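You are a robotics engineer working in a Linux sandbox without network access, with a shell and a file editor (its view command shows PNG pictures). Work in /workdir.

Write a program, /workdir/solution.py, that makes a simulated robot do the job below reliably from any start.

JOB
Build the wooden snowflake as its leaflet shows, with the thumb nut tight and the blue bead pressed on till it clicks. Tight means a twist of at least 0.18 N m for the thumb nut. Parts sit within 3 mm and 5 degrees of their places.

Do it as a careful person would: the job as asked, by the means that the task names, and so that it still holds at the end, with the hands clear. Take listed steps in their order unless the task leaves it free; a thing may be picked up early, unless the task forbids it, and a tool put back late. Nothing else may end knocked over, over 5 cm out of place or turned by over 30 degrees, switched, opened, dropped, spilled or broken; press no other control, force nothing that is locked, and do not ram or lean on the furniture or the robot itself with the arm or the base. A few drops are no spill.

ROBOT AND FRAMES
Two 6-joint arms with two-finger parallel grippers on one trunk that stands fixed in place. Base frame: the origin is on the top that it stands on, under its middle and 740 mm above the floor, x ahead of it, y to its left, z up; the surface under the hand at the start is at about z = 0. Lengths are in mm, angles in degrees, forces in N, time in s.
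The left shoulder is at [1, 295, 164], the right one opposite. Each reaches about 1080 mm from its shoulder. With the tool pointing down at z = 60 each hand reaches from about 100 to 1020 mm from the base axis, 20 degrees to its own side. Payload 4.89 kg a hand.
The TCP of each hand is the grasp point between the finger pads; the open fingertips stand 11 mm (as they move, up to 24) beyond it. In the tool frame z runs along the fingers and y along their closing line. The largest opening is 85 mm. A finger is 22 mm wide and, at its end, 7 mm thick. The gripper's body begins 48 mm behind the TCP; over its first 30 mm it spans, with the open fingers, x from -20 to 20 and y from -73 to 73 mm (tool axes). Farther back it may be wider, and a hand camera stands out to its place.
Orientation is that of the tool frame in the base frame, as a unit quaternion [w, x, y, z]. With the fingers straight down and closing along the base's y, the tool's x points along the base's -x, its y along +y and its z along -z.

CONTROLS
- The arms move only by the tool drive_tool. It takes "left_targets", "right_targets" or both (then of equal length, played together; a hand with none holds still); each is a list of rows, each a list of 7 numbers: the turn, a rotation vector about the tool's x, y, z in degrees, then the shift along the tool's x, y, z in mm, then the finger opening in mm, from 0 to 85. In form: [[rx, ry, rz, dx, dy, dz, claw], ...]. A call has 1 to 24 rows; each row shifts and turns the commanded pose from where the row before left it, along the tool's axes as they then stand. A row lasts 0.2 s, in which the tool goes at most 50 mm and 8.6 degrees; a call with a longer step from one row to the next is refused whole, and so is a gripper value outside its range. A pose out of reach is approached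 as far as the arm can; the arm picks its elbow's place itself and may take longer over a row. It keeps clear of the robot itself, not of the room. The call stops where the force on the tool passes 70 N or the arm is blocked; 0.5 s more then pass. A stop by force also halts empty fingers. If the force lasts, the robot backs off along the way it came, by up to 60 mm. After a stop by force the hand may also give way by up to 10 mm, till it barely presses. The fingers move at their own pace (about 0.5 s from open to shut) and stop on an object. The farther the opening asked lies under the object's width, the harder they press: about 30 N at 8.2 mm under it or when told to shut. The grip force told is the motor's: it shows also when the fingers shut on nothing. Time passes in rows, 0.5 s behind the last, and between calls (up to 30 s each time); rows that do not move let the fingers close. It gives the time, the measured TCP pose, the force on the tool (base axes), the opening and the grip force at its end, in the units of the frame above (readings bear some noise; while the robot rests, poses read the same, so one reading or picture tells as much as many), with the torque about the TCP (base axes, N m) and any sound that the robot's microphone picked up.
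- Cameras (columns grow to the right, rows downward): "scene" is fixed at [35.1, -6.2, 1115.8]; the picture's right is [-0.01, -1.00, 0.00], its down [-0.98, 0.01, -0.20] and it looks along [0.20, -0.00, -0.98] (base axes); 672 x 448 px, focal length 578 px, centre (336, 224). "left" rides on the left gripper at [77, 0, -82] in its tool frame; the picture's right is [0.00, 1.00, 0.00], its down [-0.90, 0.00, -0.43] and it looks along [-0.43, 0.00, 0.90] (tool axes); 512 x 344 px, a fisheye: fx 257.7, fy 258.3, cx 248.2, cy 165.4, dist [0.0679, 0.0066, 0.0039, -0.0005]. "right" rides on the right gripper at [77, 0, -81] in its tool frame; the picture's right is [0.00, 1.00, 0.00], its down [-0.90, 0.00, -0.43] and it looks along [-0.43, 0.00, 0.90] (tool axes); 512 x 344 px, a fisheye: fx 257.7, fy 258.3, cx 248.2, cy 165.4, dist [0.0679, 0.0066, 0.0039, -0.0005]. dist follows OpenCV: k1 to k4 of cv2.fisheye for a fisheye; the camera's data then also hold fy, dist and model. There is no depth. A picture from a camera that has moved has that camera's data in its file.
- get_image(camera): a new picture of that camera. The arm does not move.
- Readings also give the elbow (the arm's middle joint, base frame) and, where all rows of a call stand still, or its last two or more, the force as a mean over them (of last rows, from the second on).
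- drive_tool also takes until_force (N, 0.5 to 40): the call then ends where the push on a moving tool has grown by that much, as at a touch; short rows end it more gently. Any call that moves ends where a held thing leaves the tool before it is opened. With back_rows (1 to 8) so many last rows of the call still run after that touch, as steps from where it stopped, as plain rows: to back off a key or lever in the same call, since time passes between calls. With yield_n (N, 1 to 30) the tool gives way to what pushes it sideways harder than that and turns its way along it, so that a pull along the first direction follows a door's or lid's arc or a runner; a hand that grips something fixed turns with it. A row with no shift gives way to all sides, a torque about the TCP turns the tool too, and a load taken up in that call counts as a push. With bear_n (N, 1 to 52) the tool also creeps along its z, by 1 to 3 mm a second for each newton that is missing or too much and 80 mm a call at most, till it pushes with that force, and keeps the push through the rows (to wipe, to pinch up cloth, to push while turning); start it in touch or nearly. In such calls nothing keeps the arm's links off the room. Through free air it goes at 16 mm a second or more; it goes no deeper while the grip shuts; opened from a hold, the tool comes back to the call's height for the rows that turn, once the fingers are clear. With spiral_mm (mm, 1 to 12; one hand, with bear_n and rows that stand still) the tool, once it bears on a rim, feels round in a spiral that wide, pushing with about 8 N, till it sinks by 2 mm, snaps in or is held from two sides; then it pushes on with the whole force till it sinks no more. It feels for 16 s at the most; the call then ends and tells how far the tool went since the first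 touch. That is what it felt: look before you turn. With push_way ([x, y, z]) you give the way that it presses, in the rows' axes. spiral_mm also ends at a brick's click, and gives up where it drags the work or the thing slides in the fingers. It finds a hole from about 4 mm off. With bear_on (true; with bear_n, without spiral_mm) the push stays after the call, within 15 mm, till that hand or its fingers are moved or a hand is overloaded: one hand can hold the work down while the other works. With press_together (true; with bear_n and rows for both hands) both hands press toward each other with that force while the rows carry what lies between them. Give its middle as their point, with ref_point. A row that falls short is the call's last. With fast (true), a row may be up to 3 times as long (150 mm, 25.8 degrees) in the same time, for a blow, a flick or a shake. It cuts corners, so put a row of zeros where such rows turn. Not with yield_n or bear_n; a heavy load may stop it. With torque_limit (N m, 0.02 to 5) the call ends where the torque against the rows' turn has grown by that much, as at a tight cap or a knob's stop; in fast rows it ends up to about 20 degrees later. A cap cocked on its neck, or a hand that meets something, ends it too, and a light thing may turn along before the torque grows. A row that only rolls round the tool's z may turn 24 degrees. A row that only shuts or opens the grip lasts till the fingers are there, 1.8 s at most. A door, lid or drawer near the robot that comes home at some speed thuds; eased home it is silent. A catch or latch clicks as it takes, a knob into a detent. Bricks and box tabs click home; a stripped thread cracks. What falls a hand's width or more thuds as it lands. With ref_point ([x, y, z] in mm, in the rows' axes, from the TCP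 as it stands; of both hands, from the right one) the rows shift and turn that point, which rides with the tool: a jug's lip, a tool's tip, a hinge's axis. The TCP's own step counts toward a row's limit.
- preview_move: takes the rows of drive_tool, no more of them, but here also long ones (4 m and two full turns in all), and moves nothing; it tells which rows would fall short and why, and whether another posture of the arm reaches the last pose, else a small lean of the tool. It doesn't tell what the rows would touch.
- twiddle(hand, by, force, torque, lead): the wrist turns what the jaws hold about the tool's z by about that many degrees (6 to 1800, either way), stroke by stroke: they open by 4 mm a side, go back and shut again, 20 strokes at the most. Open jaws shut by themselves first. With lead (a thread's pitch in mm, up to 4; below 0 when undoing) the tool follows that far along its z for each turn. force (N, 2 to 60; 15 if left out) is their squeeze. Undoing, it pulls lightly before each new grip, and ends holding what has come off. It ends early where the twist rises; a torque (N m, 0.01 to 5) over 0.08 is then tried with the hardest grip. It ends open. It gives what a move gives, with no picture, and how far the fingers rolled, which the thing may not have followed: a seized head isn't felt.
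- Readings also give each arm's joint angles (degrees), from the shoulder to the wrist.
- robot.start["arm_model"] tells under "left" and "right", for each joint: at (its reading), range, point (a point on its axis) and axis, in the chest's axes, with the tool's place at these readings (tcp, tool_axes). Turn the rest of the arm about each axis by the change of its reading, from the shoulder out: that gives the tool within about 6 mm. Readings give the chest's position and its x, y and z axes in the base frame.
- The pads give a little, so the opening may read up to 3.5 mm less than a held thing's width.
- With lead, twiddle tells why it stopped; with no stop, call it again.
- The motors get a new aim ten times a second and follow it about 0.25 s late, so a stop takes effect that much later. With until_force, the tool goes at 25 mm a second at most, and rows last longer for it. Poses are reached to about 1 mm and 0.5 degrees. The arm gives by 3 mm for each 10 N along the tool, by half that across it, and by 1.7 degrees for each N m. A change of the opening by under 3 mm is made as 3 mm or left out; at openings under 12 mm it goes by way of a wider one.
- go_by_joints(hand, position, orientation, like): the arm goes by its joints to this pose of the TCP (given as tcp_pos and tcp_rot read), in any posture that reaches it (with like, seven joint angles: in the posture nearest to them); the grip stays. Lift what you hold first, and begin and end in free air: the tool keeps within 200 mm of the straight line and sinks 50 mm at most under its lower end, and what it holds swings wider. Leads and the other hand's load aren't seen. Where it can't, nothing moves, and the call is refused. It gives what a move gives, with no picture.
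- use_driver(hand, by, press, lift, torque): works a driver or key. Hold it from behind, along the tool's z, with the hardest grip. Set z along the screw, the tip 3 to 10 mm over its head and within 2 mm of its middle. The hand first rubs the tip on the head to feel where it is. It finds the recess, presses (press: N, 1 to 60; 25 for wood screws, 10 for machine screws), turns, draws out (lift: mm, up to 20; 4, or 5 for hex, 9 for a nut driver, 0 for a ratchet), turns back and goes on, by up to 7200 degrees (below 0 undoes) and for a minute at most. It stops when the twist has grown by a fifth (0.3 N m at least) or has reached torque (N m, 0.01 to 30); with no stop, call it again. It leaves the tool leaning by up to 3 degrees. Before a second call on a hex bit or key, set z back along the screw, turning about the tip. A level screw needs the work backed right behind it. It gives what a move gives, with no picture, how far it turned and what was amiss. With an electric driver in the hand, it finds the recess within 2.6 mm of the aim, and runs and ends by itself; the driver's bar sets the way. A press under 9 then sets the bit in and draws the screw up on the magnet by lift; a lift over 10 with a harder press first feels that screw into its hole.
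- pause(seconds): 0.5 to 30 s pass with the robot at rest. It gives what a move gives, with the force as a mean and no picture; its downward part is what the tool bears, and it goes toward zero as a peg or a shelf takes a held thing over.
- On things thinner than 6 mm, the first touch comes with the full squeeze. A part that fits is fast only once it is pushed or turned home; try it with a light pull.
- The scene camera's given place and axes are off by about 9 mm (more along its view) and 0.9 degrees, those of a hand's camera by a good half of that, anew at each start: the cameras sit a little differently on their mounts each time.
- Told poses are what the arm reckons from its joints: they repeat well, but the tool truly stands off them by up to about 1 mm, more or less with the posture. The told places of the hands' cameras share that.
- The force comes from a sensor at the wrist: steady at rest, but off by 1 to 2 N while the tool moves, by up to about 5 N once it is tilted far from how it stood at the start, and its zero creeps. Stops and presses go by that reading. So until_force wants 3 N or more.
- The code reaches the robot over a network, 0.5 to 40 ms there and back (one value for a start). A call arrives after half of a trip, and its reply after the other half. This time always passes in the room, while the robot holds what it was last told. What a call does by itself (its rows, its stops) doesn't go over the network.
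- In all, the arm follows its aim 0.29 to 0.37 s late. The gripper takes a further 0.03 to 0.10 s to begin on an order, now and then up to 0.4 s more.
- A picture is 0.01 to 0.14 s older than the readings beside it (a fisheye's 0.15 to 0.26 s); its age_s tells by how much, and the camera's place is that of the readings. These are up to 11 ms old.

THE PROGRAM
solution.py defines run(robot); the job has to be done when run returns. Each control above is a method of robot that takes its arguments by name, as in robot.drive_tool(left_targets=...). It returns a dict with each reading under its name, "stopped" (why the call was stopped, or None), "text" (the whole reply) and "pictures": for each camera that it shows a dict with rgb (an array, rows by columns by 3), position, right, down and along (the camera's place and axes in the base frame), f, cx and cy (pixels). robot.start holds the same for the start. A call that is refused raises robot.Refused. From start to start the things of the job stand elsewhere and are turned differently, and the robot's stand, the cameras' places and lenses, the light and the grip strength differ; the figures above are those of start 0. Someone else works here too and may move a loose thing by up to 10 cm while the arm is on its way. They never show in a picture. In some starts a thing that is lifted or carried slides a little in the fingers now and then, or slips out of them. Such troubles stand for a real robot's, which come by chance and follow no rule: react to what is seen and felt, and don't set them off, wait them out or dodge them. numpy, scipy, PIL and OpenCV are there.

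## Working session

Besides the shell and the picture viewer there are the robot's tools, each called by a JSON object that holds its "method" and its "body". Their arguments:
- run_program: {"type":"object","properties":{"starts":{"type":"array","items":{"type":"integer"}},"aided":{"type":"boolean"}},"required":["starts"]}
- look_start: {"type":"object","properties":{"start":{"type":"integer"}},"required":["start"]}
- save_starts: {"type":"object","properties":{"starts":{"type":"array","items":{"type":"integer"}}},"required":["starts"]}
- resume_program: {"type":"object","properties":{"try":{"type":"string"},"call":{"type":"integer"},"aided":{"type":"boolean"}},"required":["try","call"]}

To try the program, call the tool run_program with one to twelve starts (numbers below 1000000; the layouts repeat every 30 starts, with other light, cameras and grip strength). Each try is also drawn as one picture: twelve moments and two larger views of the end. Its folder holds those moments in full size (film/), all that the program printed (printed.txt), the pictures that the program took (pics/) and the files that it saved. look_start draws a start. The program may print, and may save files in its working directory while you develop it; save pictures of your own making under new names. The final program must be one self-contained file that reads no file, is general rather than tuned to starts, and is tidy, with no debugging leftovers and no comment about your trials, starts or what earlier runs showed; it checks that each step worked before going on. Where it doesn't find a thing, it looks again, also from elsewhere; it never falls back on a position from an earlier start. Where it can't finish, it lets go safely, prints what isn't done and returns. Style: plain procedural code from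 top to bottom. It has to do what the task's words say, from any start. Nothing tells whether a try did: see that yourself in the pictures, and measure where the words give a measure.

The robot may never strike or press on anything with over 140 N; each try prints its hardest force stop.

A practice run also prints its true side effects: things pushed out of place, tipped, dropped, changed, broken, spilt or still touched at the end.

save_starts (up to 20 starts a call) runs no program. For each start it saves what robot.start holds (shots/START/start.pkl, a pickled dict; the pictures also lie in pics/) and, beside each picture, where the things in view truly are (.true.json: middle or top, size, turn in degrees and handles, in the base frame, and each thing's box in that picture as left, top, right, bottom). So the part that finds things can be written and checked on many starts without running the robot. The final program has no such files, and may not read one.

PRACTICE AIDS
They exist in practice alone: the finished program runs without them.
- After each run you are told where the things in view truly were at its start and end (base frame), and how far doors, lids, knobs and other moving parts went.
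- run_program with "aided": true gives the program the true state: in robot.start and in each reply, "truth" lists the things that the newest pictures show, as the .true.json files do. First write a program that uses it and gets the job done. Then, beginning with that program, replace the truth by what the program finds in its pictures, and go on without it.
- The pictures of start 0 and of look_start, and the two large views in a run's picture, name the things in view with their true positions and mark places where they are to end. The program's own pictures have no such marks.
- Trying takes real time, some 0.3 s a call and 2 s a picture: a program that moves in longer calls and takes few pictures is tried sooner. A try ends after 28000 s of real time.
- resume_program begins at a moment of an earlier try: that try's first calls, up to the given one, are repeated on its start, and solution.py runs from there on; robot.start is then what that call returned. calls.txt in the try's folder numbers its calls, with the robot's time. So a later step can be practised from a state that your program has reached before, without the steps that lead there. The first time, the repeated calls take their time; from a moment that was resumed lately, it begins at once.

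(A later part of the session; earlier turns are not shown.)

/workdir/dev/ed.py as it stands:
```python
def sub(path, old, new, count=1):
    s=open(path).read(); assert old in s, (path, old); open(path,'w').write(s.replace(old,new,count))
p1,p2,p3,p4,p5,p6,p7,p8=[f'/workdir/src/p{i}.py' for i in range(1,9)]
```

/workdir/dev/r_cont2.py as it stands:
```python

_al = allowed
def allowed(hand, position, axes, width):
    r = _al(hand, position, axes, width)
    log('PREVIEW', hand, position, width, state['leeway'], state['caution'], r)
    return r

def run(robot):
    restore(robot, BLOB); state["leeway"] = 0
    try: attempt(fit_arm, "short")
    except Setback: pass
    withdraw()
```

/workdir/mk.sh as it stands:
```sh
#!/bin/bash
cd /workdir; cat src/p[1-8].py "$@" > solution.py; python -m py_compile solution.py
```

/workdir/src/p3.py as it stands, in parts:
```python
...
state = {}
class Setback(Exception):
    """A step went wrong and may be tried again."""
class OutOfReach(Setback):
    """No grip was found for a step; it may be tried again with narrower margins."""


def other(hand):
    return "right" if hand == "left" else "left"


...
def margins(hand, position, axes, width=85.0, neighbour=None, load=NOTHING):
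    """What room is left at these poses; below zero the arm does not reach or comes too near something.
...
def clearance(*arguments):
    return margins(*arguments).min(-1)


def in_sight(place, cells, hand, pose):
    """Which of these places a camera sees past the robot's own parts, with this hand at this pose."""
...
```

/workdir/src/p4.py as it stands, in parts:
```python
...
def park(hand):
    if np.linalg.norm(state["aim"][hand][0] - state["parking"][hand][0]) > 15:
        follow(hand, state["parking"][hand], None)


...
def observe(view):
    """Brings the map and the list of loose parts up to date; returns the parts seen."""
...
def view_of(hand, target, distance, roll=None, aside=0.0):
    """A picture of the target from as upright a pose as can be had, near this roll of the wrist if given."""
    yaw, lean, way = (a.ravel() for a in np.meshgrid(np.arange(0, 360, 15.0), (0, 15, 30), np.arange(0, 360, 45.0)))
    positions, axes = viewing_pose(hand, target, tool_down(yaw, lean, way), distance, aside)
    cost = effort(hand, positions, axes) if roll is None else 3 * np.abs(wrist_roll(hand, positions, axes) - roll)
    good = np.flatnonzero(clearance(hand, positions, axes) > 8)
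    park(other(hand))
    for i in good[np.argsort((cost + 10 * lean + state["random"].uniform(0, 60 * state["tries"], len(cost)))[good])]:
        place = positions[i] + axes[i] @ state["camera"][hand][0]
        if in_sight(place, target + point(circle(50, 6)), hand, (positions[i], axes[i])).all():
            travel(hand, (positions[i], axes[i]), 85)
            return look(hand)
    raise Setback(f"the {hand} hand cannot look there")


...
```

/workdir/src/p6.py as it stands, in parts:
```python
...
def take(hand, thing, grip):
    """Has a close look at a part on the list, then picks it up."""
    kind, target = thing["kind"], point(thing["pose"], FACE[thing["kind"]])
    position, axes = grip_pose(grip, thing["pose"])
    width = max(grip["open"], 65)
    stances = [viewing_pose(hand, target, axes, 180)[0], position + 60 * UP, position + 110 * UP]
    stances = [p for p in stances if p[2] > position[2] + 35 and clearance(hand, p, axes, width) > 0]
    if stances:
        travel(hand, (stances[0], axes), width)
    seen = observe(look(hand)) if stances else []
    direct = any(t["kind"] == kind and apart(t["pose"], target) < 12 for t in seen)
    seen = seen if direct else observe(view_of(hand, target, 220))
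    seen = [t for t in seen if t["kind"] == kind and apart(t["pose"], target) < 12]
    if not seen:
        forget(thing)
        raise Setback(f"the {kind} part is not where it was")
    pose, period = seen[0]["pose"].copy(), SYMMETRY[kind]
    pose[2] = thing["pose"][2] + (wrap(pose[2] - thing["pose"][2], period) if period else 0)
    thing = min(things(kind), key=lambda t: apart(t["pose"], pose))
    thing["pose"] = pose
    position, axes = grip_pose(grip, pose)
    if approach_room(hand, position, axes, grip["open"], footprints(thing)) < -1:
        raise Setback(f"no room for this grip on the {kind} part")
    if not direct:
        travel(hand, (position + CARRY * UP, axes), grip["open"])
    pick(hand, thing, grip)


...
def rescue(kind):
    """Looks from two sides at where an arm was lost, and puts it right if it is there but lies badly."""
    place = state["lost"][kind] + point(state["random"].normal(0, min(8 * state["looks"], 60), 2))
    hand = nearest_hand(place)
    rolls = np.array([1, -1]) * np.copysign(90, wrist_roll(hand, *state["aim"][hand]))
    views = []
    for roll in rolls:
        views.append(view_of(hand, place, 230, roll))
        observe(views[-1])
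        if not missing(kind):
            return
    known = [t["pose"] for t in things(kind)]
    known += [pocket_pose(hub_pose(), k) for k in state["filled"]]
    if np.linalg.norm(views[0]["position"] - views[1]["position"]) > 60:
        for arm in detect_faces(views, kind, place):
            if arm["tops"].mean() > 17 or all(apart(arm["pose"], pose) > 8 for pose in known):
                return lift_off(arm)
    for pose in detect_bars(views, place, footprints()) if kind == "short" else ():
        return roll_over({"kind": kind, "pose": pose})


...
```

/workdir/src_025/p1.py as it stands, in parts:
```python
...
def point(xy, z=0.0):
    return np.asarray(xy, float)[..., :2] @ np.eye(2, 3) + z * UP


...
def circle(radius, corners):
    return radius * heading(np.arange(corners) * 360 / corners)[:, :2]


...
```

{"method": "resume_program", "body": {"try": "025_start8", "call": 457}}

```text
start 8: the program ran to its end; ended at 728 s after 157 calls; force stops 0; side effects: none; picture: runs/033_start8/film.png
truly, at the start (base frame, mm): snowflake hub middle [236.0, -54.0, 25.0], turned 93.0 degrees; long snowflake arm middle [316.0, 158.0, 6.0], turned 136.0 degrees; short snowflake arm middle [340.0, -308.0, 6.0], turned 104.0 degrees; long snowflake arm middle [210.0, 277.0, 6.0], turned -11.0 degrees; short snowflake arm middle [430.0, -243.0, 6.0], turned 69.0 degrees; long snowflake arm middle [265.0, 353.0, 6.0], turned 6.0 degrees; short snowflake arm middle [557.0, -476.0, 6.0], turned -97.0 degrees; long snowflake arm middle [201.0, 455.0, 6.0], turned -162.0 degrees; short snowflake arm middle [270.0, -180.0, 6.0], turned -43.0 degrees; long snowflake arm middle [539.0, 301.0, 6.0], turned 179.0 degrees; short snowflake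 arm middle [191.0, -446.0, 6.0], turned 128.0 degrees; long snowflake arm middle [454.0, 181.0, 6.0], turned -177.0 degrees; short snowflake arm middle [492.0, -142.0, 6.0], turned 94.0 degrees; long snowflake arm middle [434.0, 356.0, 6.0], turned 1.0 degrees; short snowflake arm middle [470.0, -430.0, 6.0], turned 103.0 degrees; long snowflake arm middle [589.0, 400.0, 6.0], turned 142.0 degrees
truly, at the end (base frame, mm): snowflake hub middle [250.0, -25.0, 25.0], turned 92.0 degrees; long snowflake arm middle [245.0, 69.0, 6.0], turned 94.0 degrees; short snowflake arm middle [328.0, -53.0, 6.0], turned -20.0 degrees; long snowflake arm middle [344.0, -20.0, 6.0], turned 3.0 degrees; short snowflake arm middle [278.0, 52.0, 6.0], turned 71.0 degrees; long snowflake arm middle [320.0, -89.0, 6.0], turned -42.0 degrees; short snowflake arm middle [222.0, -102.0, 6.0], turned -109.0 degrees; long snowflake arm middle [255.0, -118.0, 6.0], turned -87.0 degrees; short snowflake arm middle [324.0, 10.0, 6.0], turned 25.0 degrees; long snowflake arm middle [157.0, -30.0, 6.0], turned -176.0 degrees; short snowflake arm middle [191.0, -446.0, 6.0], turned 128.0 degrees; long snowflake arm middle [181.0, 38.0, 6.0], turned 138.0 degrees; short snowflake arm middle [215.0, 48.0, 6.0], turned 116.0 degrees; long snowflake arm middle [187.0, -94.0, 6.0], turned -132.0 degrees; short snowflake arm middle [177.0, -60.0, 6.0], turned -153.0 degrees; long snowflake arm middle [313.0, 44.0, 6.0], turned 47.0 degrees
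[657] fit_arm: no short arm can be reached
[663] fit_arm: no short arm can be reached
[667] fit_arm: the left hand cannot look there
[672] fit_arm: the left hand cannot look there
[678] fit_arm: the left hand cannot look there
[684] fit_arm: the left hand cannot look there
[690] fit_arm: the left hand cannot look there
[697] fit_arm: the left hand cannot look there
[704] fit_arm: the left hand cannot look there
[713] fit_arm: the left hand cannot look there
[721] fit_arm: the left hand cannot look there
[728] fit_arm: the left hand cannot look there
```

```bash
cd /workdir; cat runs/033_start8/log.txt | cut -c1-320 | head -90
```

```text
[657] !! fit_arm: no short arm can be reached
[663] PREVIEW right [ 195.67 -443.16   19.49] 82.7 8 0 False
[663] PREVIEW right [ 194.47 -444.15   19.96] 82.7 8 0 False
[663] !! fit_arm: no short arm can be reached
[663] PREVIEW right [ 194.47 -444.15   19.96] 82.7 16 0 False
[663] PREVIEW right [ 195.67 -443.16   19.49] 82.7 16 0 False
[664] PREVIEW left [ 193.48 -444.97   19.88] 82.7 16 0 False
[664] PREVIEW left [ 194.47 -444.15   19.96] 82.7 16 0 False
[664] PREVIEW left [ 195.67 -443.16   19.49] 82.7 16 0 False
[664] PREVIEW left [ 193.48 -444.97   19.88] 82.7 16 0 False
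[665] PREVIEW left [ 198.19 -445.63   32.36] 29.6 16 0 True
[666] PREVIEW left [ 213.82 -464.48   29.74] 23 16 0 True
[666] PREVIEW left [ 198.19 -445.63   31.66] 23.6 16 0 True
[667] PREVIEW left [ 213.82 -464.48   29.01] 17 16 0 True
[667] !! fit_arm: the left hand cannot look there
[667] PREVIEW right [ 194.47 -444.15   19.96] 82.7 16 0 False
[667] PREVIEW right [ 195.67 -443.16   19.49] 82.7 16 0 False
[669] PREVIEW left [ 194.47 -444.15   19.96] 82.7 16 0 False
[669] PREVIEW left [ 195.67 -443.16   19.49] 82.7 16 0 False
[669] PREVIEW left [ 193.48 -444.97   19.88] 82.7 16 0 False
[669] PREVIEW left [ 193.48 -444.97   19.88] 82.7 16 0 False
[670] PREVIEW left [ 213.82 -464.48   29.74] 23 16 0 True
[670] PREVIEW left [ 198.19 -445.63   31.66] 23.6 16 0 True
[671] PREVIEW left [ 213.82 -464.48   29.01] 17 16 0 True
[672] PREVIEW left [ 198.19 -445.63   32.36] 29.6 16 0 True
[672] !! fit_arm: the left hand cannot look there
[672] PREVIEW right [ 194.47 -444.15   19.96] 82.7 16 0 False
[672] PREVIEW right [ 195.67 -443.16   19.49] 82.7 16 0 False
[674] PREVIEW left [ 194.47 -444.15   19.96] 82.7 16 0 False
[674] PREVIEW left [ 195.67 -443.16   19.49] 82.7 16 0 False
[674] PREVIEW left [ 193.48 -444.97   19.88] 82.7 16 0 False
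[674] PREVIEW left [ 193.48 -444.97   19.88] 82.7 16 0 False
[675] PREVIEW left [ 213.82 -464.48   29.74] 23 16 0 True
[676] PREVIEW left [ 198.19 -445.63   32.36] 29.6 16 0 True
[677] PREVIEW left [ 213.82 -464.48   29.01] 17 16 0 True
[678] PREVIEW left [ 198.19 -445.63   31.66] 23.6 16 0 True
[678] !! fit_arm: the left hand cannot look there
[678] PREVIEW right [ 195.67 -443.16   19.49] 82.7 16 0 False
[678] PREVIEW right [ 194.47 -444.15   19.96] 82.7 16 0 False
[680] PREVIEW left [ 194.47 -444.15   19.96] 82.7 16 0 False
[680] PREVIEW left [ 195.67 -443.16   19.49] 82.7 16 0 False
[680] PREVIEW left [ 193.48 -444.97   19.88] 82.7 16 0 False
[680] PREVIEW left [ 193.48 -444.97   19.88] 82.7 16 0 False
[681] PREVIEW left [ 213.82 -464.48   29.74] 23 16 0 True
[682] PREVIEW left [ 198.19 -445.63   32.36] 29.6 16 0 True
[683] PREVIEW left [ 198.19 -445.63   31.66] 23.6 16 0 True
[684] PREVIEW left [ 213.82 -464.48   29.01] 17 16 0 True
[684] !! fit_arm: the left hand cannot look there
[684] PREVIEW right [ 194.47 -444.15   19.96] 82.7 16 0 False
[684] PREVIEW right [ 195.67 -443.16   19.49] 82.7 16 0 False
[686] PREVIEW left [ 193.48 -444.97   19.88] 82.7 16 0 False
[686] PREVIEW left [ 193.48 -444.97   19.88] 82.7 16 0 False
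[686] PREVIEW left [ 195.67 -443.16   19.49] 82.7 16 0 False
[686] PREVIEW left [ 194.47 -444.15   19.96] 82.7 16 0 False
[687] PREVIEW left [ 198.19 -445.63   31.66] 23.6 16 0 True
[688] PREVIEW left [ 198.19 -445.63   32.36] 29.6 16 0 True
[689] PREVIEW left [ 213.82 -464.48   29.74] 23 16 0 True
[690] PREVIEW left [ 213.82 -464.48   29.01] 17 16 0 True
[690] !! fit_arm: the left hand cannot look there
[690] PREVIEW right [ 195.67 -443.16   19.49] 82.7 16 0 False
[692] PREVIEW left [ 193.48 -444.97   19.88] 82.7 16 0 False
[692] PREVIEW right [ 194.47 -444.15   19.96] 82.7 16 0 False
[692] PREVIEW left [ 193.48 -444.97   19.88] 82.7 16 0 False
[692] PREVIEW left [ 195.67 -443.16   19.49] 82.7 16 0 False
[692] PREVIEW left [ 194.47 -444.15   19.96] 82.7 16 0 False
[693] PREVIEW left [ 198.19 -445.63   31.66] 23.6 16 0 True
[694] PREVIEW left [ 213.82 -464.48   29.01] 17 16 0 True
[695] PREVIEW left [ 198.19 -445.63   32.36] 29.6 16 0 True
[697] PREVIEW left [ 213.82 -464.48   29.74] 23 16 0 True
[697] !! fit_arm: the left hand cannot look there
[697] PREVIEW right [ 194.47 -444.15   19.96] 82.7 16 0 False
[697] PREVIEW right [ 195.67 -443.16   19.49] 82.7 16 0 False
[698] PREVIEW left [ 194.47 -444.15   19.96] 82.7 16 0 False
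[698] PREVIEW left [ 195.67 -443.16   19.49] 82.7 16 0 False
[700] PREVIEW left [ 198.19 -445.63   32.36] 29.6 16 0 True
[700] PREVIEW left [ 198.19 -445.63   31.66] 23.6 16 0 True
[702] PREVIEW left [ 193.48 -444.97   19.88] 82.7 16 0 False
[702] PREVIEW left [ 193.48 -444.97   19.88] 82.7 16 0 False
[703] PREVIEW left [ 213.82 -464.48   29.74] 23 16 0 True
[704] PREVIEW left [ 213.82 -464.48   29.01] 17 16 0 True
[704] !! fit_arm: the left hand cannot look there
[705] PREVIEW left [ 193.48 -444.97   19.88] 82.7 16 0 False
[705] PREVIEW right [ 195.67 -443.16   19.49] 82.7 16 0 False
[705] PREVIEW right [ 194.47 -444.15   19.96] 82.7 16 0 False
[705] PREVIEW left [ 193.48 -444.97   19.88] 82.7 16 0 False
[707] PREVIEW left [ 213.82 -464.48   29.74] 23 16 0 True
[708] PREVIEW left [ 194.47 -444.15   19.96] 82.7 16 0 False
[709] PREVIEW left [ 213.82 -464.48   29.01] 17 16 0 True
[710] PREVIEW left [ 198.19 -445.63   32.36] 29.6 16 0 True
[711] PREVIEW left [ 195.67 -443.16   19.49] 82.7 16 0 False
```

```bash
cd /workdir; cat > /tmp/e.py <<'EOF'
exec(open('/workdir/dev/ed.py').read())
sub(p4, '''raise Setback(f"the {hand} hand cannot look there")''', '''raise OutOfReach(f"the {hand} hand cannot look there")


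def any_view_of(hand, target, distance, roll=None):
    """The same, by the other hand if this one has no place to look from."""
    try:
        return view_of(hand, target, distance, roll)
    except OutOfReach:
        return view_of(other(hand), target, distance, roll)''')
sub(p6, "observe(view_of(hand, target, 220))", "observe(any_view_of(hand, target, 220))")
sub(p6, "views.append(view_of(hand, place, 230, roll))", "views.append(any_view_of(hand, place, 230, roll))")
sub(p3, '''"""No grip was found for a step; it may be tried again with narrower margins."""''', '''"""No pose was found for a step; it may be tried again with narrower margins."""''')
EOF
python /tmp/e.py
./mk.sh dev/dbg.py dev/blob_.py dev/r_cont2.py
```

```text
(no output)
```

{"method": "resume_program", "body": {"try": "025_start8", "call": 457}}

```text
start 8: the program ran to its end; ended at 852 s after 290 calls; force stops 0; side effects: none; picture: runs/034_start8/film.png
truly, at the start (base frame, mm): snowflake hub middle [236.0, -54.0, 25.0], turned 93.0 degrees; long snowflake arm middle [316.0, 158.0, 6.0], turned 136.0 degrees; short snowflake arm middle [340.0, -308.0, 6.0], turned 104.0 degrees; long snowflake arm middle [210.0, 277.0, 6.0], turned -11.0 degrees; short snowflake arm middle [430.0, -243.0, 6.0], turned 69.0 degrees; long snowflake arm middle [265.0, 353.0, 6.0], turned 6.0 degrees; short snowflake arm middle [557.0, -476.0, 6.0], turned -97.0 degrees; long snowflake arm middle [201.0, 455.0, 6.0], turned -162.0 degrees; short snowflake arm middle [270.0, -180.0, 6.0], turned -43.0 degrees; long snowflake arm middle [539.0, 301.0, 6.0], turned 179.0 degrees; short snowflake arm middle [191.0, -446.0, 6.0], turned 128.0 degrees; long snowflake arm middle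 [454.0, 181.0, 6.0], turned -177.0 degrees; short snowflake arm middle [492.0, -142.0, 6.0], turned 94.0 degrees; long snowflake arm middle [434.0, 356.0, 6.0], turned 1.0 degrees; short snowflake arm middle [470.0, -430.0, 6.0], turned 103.0 degrees; long snowflake arm middle [589.0, 400.0, 6.0], turned 142.0 degrees
truly, at the end (base frame, mm): snowflake hub middle [250.0, -25.0, 25.0], turned 92.0 degrees; long snowflake arm middle [245.0, 69.0, 6.0], turned 94.0 degrees; short snowflake arm middle [328.0, -53.0, 6.0], turned -20.0 degrees; long snowflake arm middle [344.0, -20.0, 6.0], turned 3.0 degrees; short snowflake arm middle [278.0, 52.0, 6.0], turned 71.0 degrees; long snowflake arm middle [320.0, -89.0, 6.0], turned -42.0 degrees; short snowflake arm middle [222.0, -102.0, 6.0], turned -109.0 degrees; long snowflake arm middle [255.0, -118.0, 6.0], turned -87.0 degrees; short snowflake arm middle [324.0, 10.0, 6.0], turned 25.0 degrees; long snowflake arm middle [157.0, -30.0, 6.0], turned -176.0 degrees; short snowflake arm middle [173.0, 3.0, 6.0], turned 161.0 degrees; long snowflake arm middle [181.0, 38.0, 6.0], turned 138.0 degrees; short snowflake arm middle [215.0, 48.0, 6.0], turned 116.0 degrees; long snowflake arm middle [187.0, -94.0, 6.0], turned -132.0 degrees; short snowflake arm middle [177.0, -60.0, 6.0], turned -153.0 degrees; long snowflake arm middle [313.0, 44.0, 6.0], turned 47.0 degrees
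[657] fit_arm: no short arm can be reached
[663] fit_arm: no short arm can be reached
[667] fit_arm: the right hand cannot look there
[682] fit_arm: the right hand cannot look there
[708] fit_arm: the right hand cannot look there
[740] fit_arm: the right hand cannot look there
[808] fit_arm: the part slipped out
```

```bash
cd /workdir; grep -v PREVIEW runs/034_start8/log.txt | cut -c1-320 | head -60
```

```text
[657] !! fit_arm: no short arm can be reached
[663] !! fit_arm: no short arm can be reached
[667] !! fit_arm: the right hand cannot look there
[682] !! fit_arm: the right hand cannot look there
[708] !! fit_arm: the right hand cannot look there
[740] !! fit_arm: the right hand cannot look there
[776] obs 1 right [ 292. -500.  162.] seen s list bchns
[783] took right short [ 191.39 -446.7   129.64] cost 550 w 10.9 28.5 [-31.48  -5.83  31.  ]
[783] plan right 3 [[217.0, -466.0, 61.0], [280.0, -413.0, 61.0], [318.0, -401.0, 61.0]]
[792] put [ 325.   -370.     66.67]
[799] obs 2 right [ 303. -427.  188.] seen s list bchns
[806] took right short [ 325.08 -370.     66.54] cost 60 w 19.6 23.6 [30.   -0.07 26.7 ]
[806] plan right 3 [[334.0, -340.0, 58.0], [213.0, -238.0, 57.0], [117.0, 22.0, 57.0]]
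[808]   drive right [ 253.1 -271.9   56.3] [-0.3 -0.1 -0.4] ['stopped in row 5 (right hand): the held thing left the tool; the commanded pose is now the measured one']
[808] !! fit_arm: the part slipped out
[817] obs 3 right [ 227. -375.  224.] seen s list bchns
[824] obs 4 right [ 275. -393.  188.] seen s list bchns
[830] took right short [ 288.29 -333.06   75.64] cost 60 w 19.6 23.3 [30.21  0.04 26.3 ]
[830] plan right 5 [[296.0, -304.0, 56.0], [209.0, -233.0, 56.0], [91.0, -94.0, 56.0], [119.0, -76.0, 56.0], [116.0, 22.0, 56.0]]
[838]   fit 5 short d [-1.54  0.3 ] -1.28 z 0.49 [-0.05  0.06] vis 0.97 fit 1.0 76
[838]   fit 5 short d [-1.55  0.3 ] -1.29 z 0.49 [-0.05  0.06] vis 0.97 fit 1.0 76
[838]   fit 5 flake d [0.24 0.72] 0.15 z -0.0 [-0. -0.] vis 0.39 fit 0.52 700
[838]   fit 5 hub d [-0.34  0.14] -0.73 z 0.0 [0. 0.] vis 0.55 fit 1.0 114
[838] hub 5 [249.97 -23.99   3.31]
[838] obs 5 right [197.  -3. 141.] seen  list bchn
[842]   lineup 2.5 [-0.23 -0.15] 0.51
[844]   fit 6 short d [ 0.58 -0.1 ] 0.04 z 0.0 [-0.  0.] vis 0.92 fit 1.0 50
[847] SEATED right 7
```

```bash
cd /workdir; cat > /tmp/e.py <<'EOF'
exec(open('/workdir/dev/ed.py').read())
sub(p4, '''    good = np.flatnonzero(clearance(hand, positions, axes) > 8)
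    park(other(hand))
    for i in good[np.argsort((cost + 10 * lean + state["random"].uniform(0, 60 * state["tries"], len(cost)))[good])]:
        place = positions[i] + axes[i] @ state["camera"][hand][0]
        if in_sight(place, target + point(circle(50, 6)), hand, (positions[i], axes[i])).all():
''', '''    cost = cost + 10 * lean + state["random"].uniform(0, 60 * state["tries"], len(cost))
    good = np.flatnonzero(clearance(hand, positions, axes) > 8)
    park(other(hand))
    for radius, i in itertools.product((50, 15), good[np.argsort(cost[good])]):
        place = positions[i] + axes[i] @ state["camera"][hand][0]
        if in_sight(place, target + point(circle(radius, 6)), hand, (positions[i], axes[i])).all():
''')
EOF
python /tmp/e.py
./mk.sh dev/dbg.py dev/blob_.py dev/r_cont2.py; cat src/p2.py; cat dev/r_stray.py
```

```text
# ---------------------------------------------------------------- pictures

def colour_measures(rgb):
    """How green and how blue each pixel is, whatever its brightness."""
    log = np.log(cv2.GaussianBlur(rgb.astype(np.float32), (0, 0), 1.0) + 6)
    return log[..., 1] - (log[..., 0] + log[..., 2]) / 2, log[..., 2] - log[..., 0]


def mat_colour(rgb):
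    """The mat's two colour measures as this camera renders them."""
    green, blue = colour_measures(rgb)
    mat = (green > 0.09) & (rgb[..., 1] > 50)
    return np.median(green[mat]), np.median(blue[mat])


def aim(view, mount):
    """Corrects the camera's told place by a shift and a turn on its mount."""
    position, axes = view["told"]
    view["position"] = position + axes @ mount[:3]
    view["axes"] = axes @ turn(mount[3:6])


def project(view, points):
    local = (points - view["position"]) @ view["axes"]
    radius = np.hypot(local[..., 0], local[..., 1]) + 1e-9
    angle = np.minimum(np.arctan2(radius, local[..., 2]), 1.5)
    bent = angle * np.polyval([*view["dist"][::-1], 1], angle ** 2)
    return view["centre"] + view["focal"] * local[..., :2] * (bent / radius)[..., None]


def make_view(picture, pose, width, mount, colour):
    """A hand camera's picture with its geometry and the layers that the searches use."""
    left, _, right = np.linalg.svd(np.array([picture["right"], picture["down"], picture["along"]]).T)
    view = {"told": (np.array(picture["position"], float), left @ right), "dist": np.array(picture["dist"]),
            "centre": np.array([picture["cx"], picture["cy"]]), "focal": np.array([picture["f"], picture["fy"]]),
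            "pose": pose}
    aim(view, mount)

    rgb = np.asarray(picture["rgb"], np.float32)
    clear = np.zeros(rgb.shape[:2], np.uint8)
    clear[3:-26, 3:-3] = 1
    tip = fingertip(width)
    for side, (x, y, z) in itertools.product((-1, 1), ((12, 10, (tip - 38, tip + 1)), (16, 32, (-70, tip - 27)))):
        box = np.array(list(itertools.product((-x, x), (side * (width / 2 - 0.5), side * (width / 2 + y)), z)))
        corners = project(view, pose[0] + box @ pose[1].T)
        cv2.fillConvexPoly(clear, cv2.convexHull(corners.round().astype(np.int32)), 0)

    green, blue = colour_measures(rgb)
    green, blue = green - colour[0], blue - colour[1]
    mat = (green > -0.075) & (blue > -0.17) & (blue < 0.12) & (rgb[..., 1] > 25)
    light = (rgb[..., 0] + rgb[..., 2]) / 2
    weight = cv2.erode(mat.astype(np.float32), np.ones((5, 5))) + 1e-9
    level = [cv2.GaussianBlur(layer, (0, 0), 12) + 0.01 * layer.mean() for layer in (light * weight, weight)]
    view["clear"] = clear.astype(np.float32)
    view["mat"] = mat.astype(np.float32)
    view["sure mat"] = cv2.erode(view["mat"], np.ones((3, 3)))
    brighter = (light * level[1] / level[0]).astype(np.float32)
    view["wood"] = np.clip((brighter - 1.05) / 0.3, 0, 1) * ~mat
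    view["blue"] = np.clip(np.minimum((blue - green) / 0.3, (blue - 0.04) / 0.14), 0, 1).astype(np.float32)
    pale = np.maximum(1.3 * rgb[..., 2] - 0.3 * rgb[..., 0], 0)    # low for the parts' brown sides, as for the mat
    view["light"] = cv2.GaussianBlur(np.log(pale + 30), (0, 0), 0.5)
    view["other"] = -green
    view["solid"] = 1 - view["mat"]
    lines = cv2.morphologyEx(view["light"], cv2.MORPH_BLACKHAT, np.ones((5, 5)))
    view["lines"] = np.clip(cv2.dilate(lines, cv2.getStructuringElement(cv2.MORPH_CROSS, (3, 3))) / 0.15, 0, 1)
    return view


def sample(view, layer, pixels):
    """A layer's values at these pixels, zero outside the picture."""
    flat = pixels.reshape(-1, 2)
    return ndimage.map_coordinates(view[layer], flat.T[::-1], order=1).reshape(pixels.shape[:-1])


def grid(xs, ys, z):
    return np.stack(np.broadcast_arrays(xs[:, None], ys[None, :], float(z)), -1)


# ---------------------------------------------------------------- finding and measuring parts

def stencil(outlines, yaw, cell, lined):
    """Weights that give a layer's mean inside these outlines, or on them if lined, less its mean just beside."""
    half = int((max(np.linalg.norm(o, axis=1).max() for o in outlines) + 5) / cell) + 2
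    size, fine = 2 * half + 1, 3
    inside = np.zeros((size * fine, size * fine), np.uint8)
    for outline in outlines:
        corners = (laid(outline, (0, 0, yaw))[:, ::-1] / cell + half + 0.5) * fine - 0.5
        corners = [(corners * 16).round().astype(np.int32)]
        if lined:
            cv2.polylines(inside, corners, True, 1, shift=4)
        else:
            cv2.fillPoly(inside, corners, 1, shift=4)
    away = cv2.distanceTransform(1 - inside, cv2.DIST_L2, 3) * cell / fine
    parts = [cv2.resize(m.astype(np.float32), (size, size), interpolation=cv2.INTER_AREA)
             for m in (inside, (away > (2 if lined else 0.5)) & (away < 5))]
    return parts[0] / parts[0].sum() - parts[1] / parts[1].sum()


def match(view, kind, low, high, cell, outlines=None, height=None):
    """Poses between the corners low and high where the picture looks like this part, best first."""
    xs, ys = np.arange(low[0], high[0], cell), np.arange(low[1], high[1], cell)
    pixels = project(view, grid(xs, ys, height or FACE[kind]))
    name = {"nut": "solid", "bead": "blue", "pattern": "lines"}.get(kind.split()[-1], "wood")
    layer = sample(view, name, pixels)
    if name == "wood":
        layer = np.roll(cv2.morphologyEx(layer, cv2.MORPH_CLOSE, np.ones((2, 2)), anchor=(0, 0)), (1, 1), (0, 1))
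    layer = (layer - 0.5) * sample(view, "clear", pixels)
    best, yaws = np.full(layer.shape, -1.0), np.zeros(layer.shape)
    for yaw in np.arange(0, 360 if outlines else SYMMETRY[kind] or 1, 3 if outlines or cell < 2 else 5):
        weights = stencil(outlines or [OUTLINE[kind]], yaw, cell, name == "lines")
        score = cv2.filter2D(layer, -1, weights, borderType=cv2.BORDER_CONSTANT)
        yaws[score > best] = yaw
        best = np.maximum(best, score)
    least = {"blue": 0.3, "lines": 0.35}.get(name, 0.45)
    rows, columns = np.nonzero((best == ndimage.maximum_filter(best, int(20 / cell))) & (best > least))
    return np.c_[xs[rows], ys[columns], yaws[rows, columns]][np.argsort(-best[rows, columns])]


def posed(points, pose):
    """Points of a part's face at a full pose: x, y, yaw, height, pitch, roll."""
    axes = turn(pose[2] * UP) @ turn([pose[5], pose[4], 0])
    return points @ axes.T + [pose[0], pose[1], pose[3]]


def find_edges(view, layer, points, normals, pose, reach):
    """Where the layer drops near each contour point: the pixel, the way across and whether it is usable."""
    at = project(view, posed(points, pose))
    along = project(view, posed(points + 0.2 * np.cross(UP, normals), pose)) - at
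    across = unit(np.stack([-along[:, 1], along[:, 0]], -1))
    steps = np.arange(-reach - 1.5, reach + 1.51, 0.25)
    line = at[:, None] + steps[:, None] * across[:, None]
    values = sample(view, layer, line)
    drop = values[:, :-4] - values[:, 4:]
    rows = np.arange(len(points))
    peak = np.argmax(drop[:, 4:-4], 1) + 4
    around = peak[:, None] + np.arange(-4, 5)
    weight = np.clip(drop[rows[:, None], around] - drop[rows, peak][:, None] / 2, 1e-9, None)
    offset = (weight * steps[2:-2][around]).sum(1) / weight.sum(1)
    visible = sample(view, "clear", line[:, [4, -5]]).min(1) > 0.99
    sharp = (drop[rows, peak] > (0.045 if layer == "light" else 0.02)) & (np.abs(offset) < reach - 0.1)
    return at + offset[:, None] * across, across, visible, visible & sharp


def fit_outline(view, kind, pose, height=None, slack=1e-3, keep=None, reaches=(5, 3, 2, 1.5)):
    """Fits a part's outline to the picture's edges.

    Returns the full pose, the share of the contour that is in view and the share of that which fits.
    slack is how far height, pitch and roll may stray; keep picks contour points.
    """
    layer = "other" if kind == "nut" else "light"
    points, normals = CONTOUR[kind]
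    if keep is not None:
        points, normals = points[keep], normals[keep]
    first = np.array([*pose[:3], FACE[kind] if height is None else height, 0, 0, 0.25], float)
    spread = np.array([20, 20, 20 if SYMMETRY[kind] else 1e-3, slack, slack, slack / 2, 0.5])
    full = first.copy()
    for reach in reaches:
        edges, across, visible, usable = find_edges(view, layer, points, normals, full, reach)

        def misfit(q):
            return ((edges - project(view, posed(points, q))) * across).sum(1) - q[6]

        for _ in range(4):
            error = misfit(full)
            slope = np.array([error - misfit(full + step) for step in 0.01 * np.eye(7)]).T / 0.01
            weight = usable / (1 + (error / (0.2 * reach)) ** 2) / 0.6 ** 2
            full += np.linalg.solve((slope.T * weight) @ slope + np.diag(spread ** -2.0),
                                    (slope.T * weight) @ error + (first - full) / spread ** 2)
    fitting = usable & (np.abs(misfit(full)) < 0.7)
    return full[:6], visible.mean(), fitting.sum() / max(visible.sum(), 1)


def fit_bead(view, pose, base=0.0):
    """Fits the bead's silhouette to the blue patch there; returns what fit_outline returns."""
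    full = np.array([pose[0], pose[1], 0, base, 0, 0], float)
    middle = project(view, point(pose, base + 9))
    around = middle + np.vstack([circle(radius, 8) for radius in (1, 3, 5)])
    labels, count = ndimage.label(view["blue"] > max(0.3, sample(view, "blue", around).max() / 2))
    pixels = np.argwhere(labels)[:, ::-1]
    if not count:
        return full, 0.0, 0.0
    column, row = pixels[np.argmin(np.linalg.norm(pixels - middle, axis=1))]
    patch = np.argwhere(labels == labels[row, column])[:, ::-1]
    ways = heading(np.arange(0, 360, 15))[:, :2].T

    def misfit(q):
        return (project(view, BEAD_SKIN + point(q, base)) @ ways).max(0) - (patch @ ways).max(0) - 0.3

    result = least_squares(misfit, full[:2], bounds=(full[:2] - 8, full[:2] + 8))
    full[:2] = result.x
    visible = sample(view, "clear", project(view, BEAD_SKIN + point(full, base))).mean()
    return full, visible, np.mean(np.abs(result.fun) < 1.3)


def engraved(view, kind, full):
    """What share of an arm's pattern the picture shows, with the arm at this full pose."""
    return sample(view, "lines", project(view, posed(contour(OUTLINE[kind + " pattern"])[0], full))).mean()


def looks_right(view, kind, full):
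    """Tells the nut by its hole, the bead by its colour and, from close by, an arm's face by its pattern."""
    def ring(layer, radius):
        return np.median(sample(view, layer, project(view, point(circle(radius, 12) + full[:2], FACE[kind]))))

    if kind in ARMS:
        return np.linalg.norm(point(full) - view["position"]) > 270 or engraved(view, kind, full) > 0.3
    if kind == "nut":
        return ring("light", 1.2) < ring("light", 8.5) - 0.12
    return kind != "bead" or ring("blue", 4.5) > 0.65


def lies_on_mat(view, kind, pose):
    hull = cv2.convexHull(OUTLINE[kind].astype(np.float32))[:, 0]
    points, normals = contour(hull, 5)
    pixels = project(view, posed(points + 14 * normals, [*pose, 0, 0, 0]))
    return sample(view, "mat", pixels).sum() > 0.5 * sample(view, "clear", pixels).sum()


def detect(view, kinds, taken):
    """The parts that lie flat and well in view, apart from the discs in taken."""
    place = view["position"]
    extent = min(1.7 * place[2], 520)
    cells = grid(place[0] + np.arange(-extent, extent, 10), place[1] + np.arange(-extent, extent, 10), 0)
    near = np.linalg.norm(cells[..., :2] - place[:2], axis=-1) < extent
    cells = cells[near & (sample(view, "mat", project(view, cells)) > 0.5)]
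    things = []
    for kind in kinds if len(cells) else ():
        for pose in match(view, kind, cells.min(0) - 10, cells.max(0) + 10, 2.0):
            if gap(discs(kind, pose), taken) < -5 or not lies_on_mat(view, kind, pose):
                continue
            distance = np.linalg.norm(point(pose) - place)
            if kind == "bead":
                full, visible, fitting = fit_bead(view, pose)
            else:
                reach = np.clip(900 / distance, 2.2, 5)
                _, visible, fitting = fit_outline(view, kind, pose, slack=3, reaches=(reach, reach, 2.5, 2, 1.5))
                full = fit_outline(view, kind, pose, reaches=(reach, reach, 2.5, 2))[0]
            if visible > 0.85 and fitting > 0.75 and looks_right(view, kind, full):
                things.append({"kind": kind, "pose": full[:3], "distance": distance})
                taken = np.vstack([taken, discs(kind, full[:3])])
    return things


def sight_lines(view, kind, place):
    """The ways from the camera to both ends of each arm near this place that shows its face, at whatever height."""
    ends, lines = np.outer([-0.5, 0.5], [LENGTH[kind], 0, 0]), []
    for height in (15, 24):
        for pose in match(view, kind + " pattern", place - 170, place + 170, 1.25, height=height)[:16]:
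            full, visible, fitting = fit_outline(view, kind + " pattern", pose, height, 12, reaches=(3, 3, 2.5, 2, 1.5))
            if visible > 0.85 and fitting > 0.6 and engraved(view, kind, full) > 0.7:
                lines.append(unit(posed(ends, full) - view["position"]))
    return lines


def detect_faces(views, kind, place):
    """The arms near this place that lie face up, also on top of others, with the heights of their two ends."""
    cameras, arms = np.array([view["position"] for view in views]), []
    for lines in itertools.product(*(sight_lines(view, kind, place) for view in views)):
        across = np.eye(3) - np.einsum("vei,vej->evij", lines, lines)
        ends = np.linalg.solve(across.sum(1), np.einsum("evij,vj->ei", across, cameras)[..., None])[..., 0]
        miss = np.abs(np.einsum("evij,evj->evi", across, ends[:, None] - cameras)).max()
        error = miss + abs(np.linalg.norm(ends[1] - ends[0]) - LENGTH[kind]) / 2
        if error < 2.5 and 5 < ends[:, 2].min() and ends[:, 2].max() < 50:
            pose = np.array([*ends.mean(0)[:2], bearing(ends[1] - ends[0])])
            arms.append({"kind": kind, "pose": pose, "tops": ends[:, 2], "error": error})
    return sorted(arms, key=lambda arm: arm["error"])


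def detect_bars(views, place, taken):
    """The poses of things on the mat, apart from the discs in taken, that are as long as a short arm and as slim."""
    cells = grid(place[0] + np.arange(-170, 170), place[1] + np.arange(-170, 170), 8)
    solid = gap(np.concatenate([cells[..., :2], np.ones((340, 340, 1))], -1)[..., None, :], taken) > 2
    clear = np.ones_like(solid)
    for view in views:
        solid &= sample(view, "solid", project(view, cells)) > 0.5
        clear &= sample(view, "clear", project(view, cells)) > 0.99
    labels, count = ndimage.label(ndimage.binary_opening(solid, np.ones((4, 4))))
    poses = []
    for patch in (labels == label for label in range(1, count + 1)):
        middle, sides, _ = cv2.minAreaRect(cells[patch][:, :2].astype(np.float32))
        if clear[patch].all() and abs(max(sides) - LENGTH["short"]) < 8 and 8 < min(sides) < 26:
            spread = cells[patch][:, :2] - cells[patch][:, :2].mean(0)
            poses.append(np.array([*middle, bearing(np.linalg.eigh(spread.T @ spread)[1][:, 1])]))
    return poses



def run(robot):
    begin(robot)
    for hand in HANDS:
        attempt(calibrate, hand)
    survey()
    attempt(search, *COUNT)
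    state["site"] = choose_site()
    rng = np.random.default_rng(int(abs(hub_pose()[0])))
    def near(kind, k):
        return sorted(things(kind), key=lambda t: apart(t["pose"], [350, 0]))[k]
    def mess_roll(k):
        arm = near("short", k); _, hand, grip = best_grips(arm, HANDS, rolling_grips())[0]
        take(hand, arm, grip); state["held"].update(grip["release"]); put_aside(HANDS, state["site"])
        state["rolled"] = turn(state["things"][-1]["pose"][2] * UP) @ grip["spin"] * (1 if k % 2 else -1)
        forget(state["things"][-1])
    def mess_drop(kind, onto, k):
        arm = next(t for t in (near(kind, j % len(things(kind))) for j in range(k, k + 8)) if best_grips(t, HANDS, grip_choices(kind, True)))
        _, hand, grip = best_grips(arm, HANDS, grip_choices(kind, True))[0]
        take(hand, arm, grip); under = near(onto, 0)
        for _ in range(50):
            pose = point(under["pose"]) + point(rng.normal(0, 22 if onto != "hub" else 45, 2)) + rng.uniform(0, 360) * UP
            p, a = carrying_pose(pose, 31)
            if clearance(hand, p, a) > 10 and gap(discs(kind, pose), footprint(under)) < -8 and gap(discs(kind, pose), np.array([[*hub_pose()[:2], 28]])) > 0: break
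        travel(hand, (p, a)); log("DROP", kind, onto, pose)
        held = state["held"]; let_go(); forget({**held, "pose": pose + point(rng.normal(0, 25, 2))})
    for test in ((mess_drop, "short", "long", 2), (mess_drop, "long", "long", 2), (mess_drop, "short", "hub", 3), (mess_drop, "long", "hub", 3), (mess_drop, "short", "cover", 1), (mess_drop, "long", "cover", 1), (mess_drop, "long", "short", 1), (mess_drop, "short", "short", 1)):
        try:
            log("TEST", test[1:]); attempt(*test); attempt(gather); log("GATHERED")
        except Setback as e:
            log("FAILED", e); break
```

{"method": "resume_program", "body": {"try": "025_start8", "call": 457}}

```text
start 8: the program ran to its end; ended at 823 s after 126 calls; force stops 0; side effects: none; picture: runs/035_start8/film.png
truly, at the start (base frame, mm): snowflake hub middle [236.0, -54.0, 25.0], turned 93.0 degrees; long snowflake arm middle [316.0, 158.0, 6.0], turned 136.0 degrees; short snowflake arm middle [340.0, -308.0, 6.0], turned 104.0 degrees; long snowflake arm middle [210.0, 277.0, 6.0], turned -11.0 degrees; short snowflake arm middle [430.0, -243.0, 6.0], turned 69.0 degrees; long snowflake arm middle [265.0, 353.0, 6.0], turned 6.0 degrees; short snowflake arm middle [557.0, -476.0, 6.0], turned -97.0 degrees; long snowflake arm middle [201.0, 455.0, 6.0], turned -162.0 degrees; short snowflake arm middle [270.0, -180.0, 6.0], turned -43.0 degrees; long snowflake arm middle [539.0, 301.0, 6.0], turned 179.0 degrees; short snowflake arm middle [191.0, -446.0, 6.0], turned 128.0 degrees; long snowflake arm middle [454.0, 181.0, 6.0], turned -177.0 degrees; short snowflake arm middle [492.0, -142.0, 6.0], turned 94.0 degrees; long snowflake arm middle [434.0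, 356.0, 6.0], turned 1.0 degrees; short snowflake arm middle [470.0, -430.0, 6.0], turned 103.0 degrees; long snowflake arm middle [589.0, 400.0, 6.0], turned 142.0 degrees
truly, at the end (base frame, mm): snowflake hub middle [250.0, -25.0, 25.0], turned 92.0 degrees; long snowflake arm middle [245.0, 69.0, 6.0], turned 93.0 degrees; short snowflake arm middle [328.0, -53.0, 6.0], turned -20.0 degrees; long snowflake arm middle [344.0, -20.0, 6.0], turned 3.0 degrees; short snowflake arm middle [278.0, 52.0, 6.0], turned 71.0 degrees; long snowflake arm middle [320.0, -89.0, 6.0], turned -42.0 degrees; short snowflake arm middle [222.0, -102.0, 6.0], turned -109.0 degrees; long snowflake arm middle [255.0, -118.0, 6.0], turned -87.0 degrees; short snowflake arm middle [324.0, 10.0, 6.0], turned 25.0 degrees; long snowflake arm middle [157.0, -30.0, 6.0], turned -176.0 degrees; short snowflake arm middle [172.0, 3.0, 6.0], turned 161.0 degrees; long snowflake arm middle [181.0, 38.0, 6.0], turned 138.0 degrees; short snowflake arm middle [215.0, 48.0, 6.0], turned 116.0 degrees; long snowflake arm middle [187.0, -94.0, 6.0], turned -132.0 degrees; short snowflake arm middle [177.0, -60.0, 6.0], turned -153.0 degrees; long snowflake arm middle [313.0, 44.0, 6.0], turned 47.0 degrees
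[657] fit_arm: no short arm can be reached
[663] fit_arm: no short arm can be reached
[692] fit_arm: the part slipped out
[721] fit_arm: the part slipped out
```

```bash
cd /workdir; rm -rf src_035; cp -r src src_035; ./mk.sh dev/dbg.py
```

```text
(no output)
```

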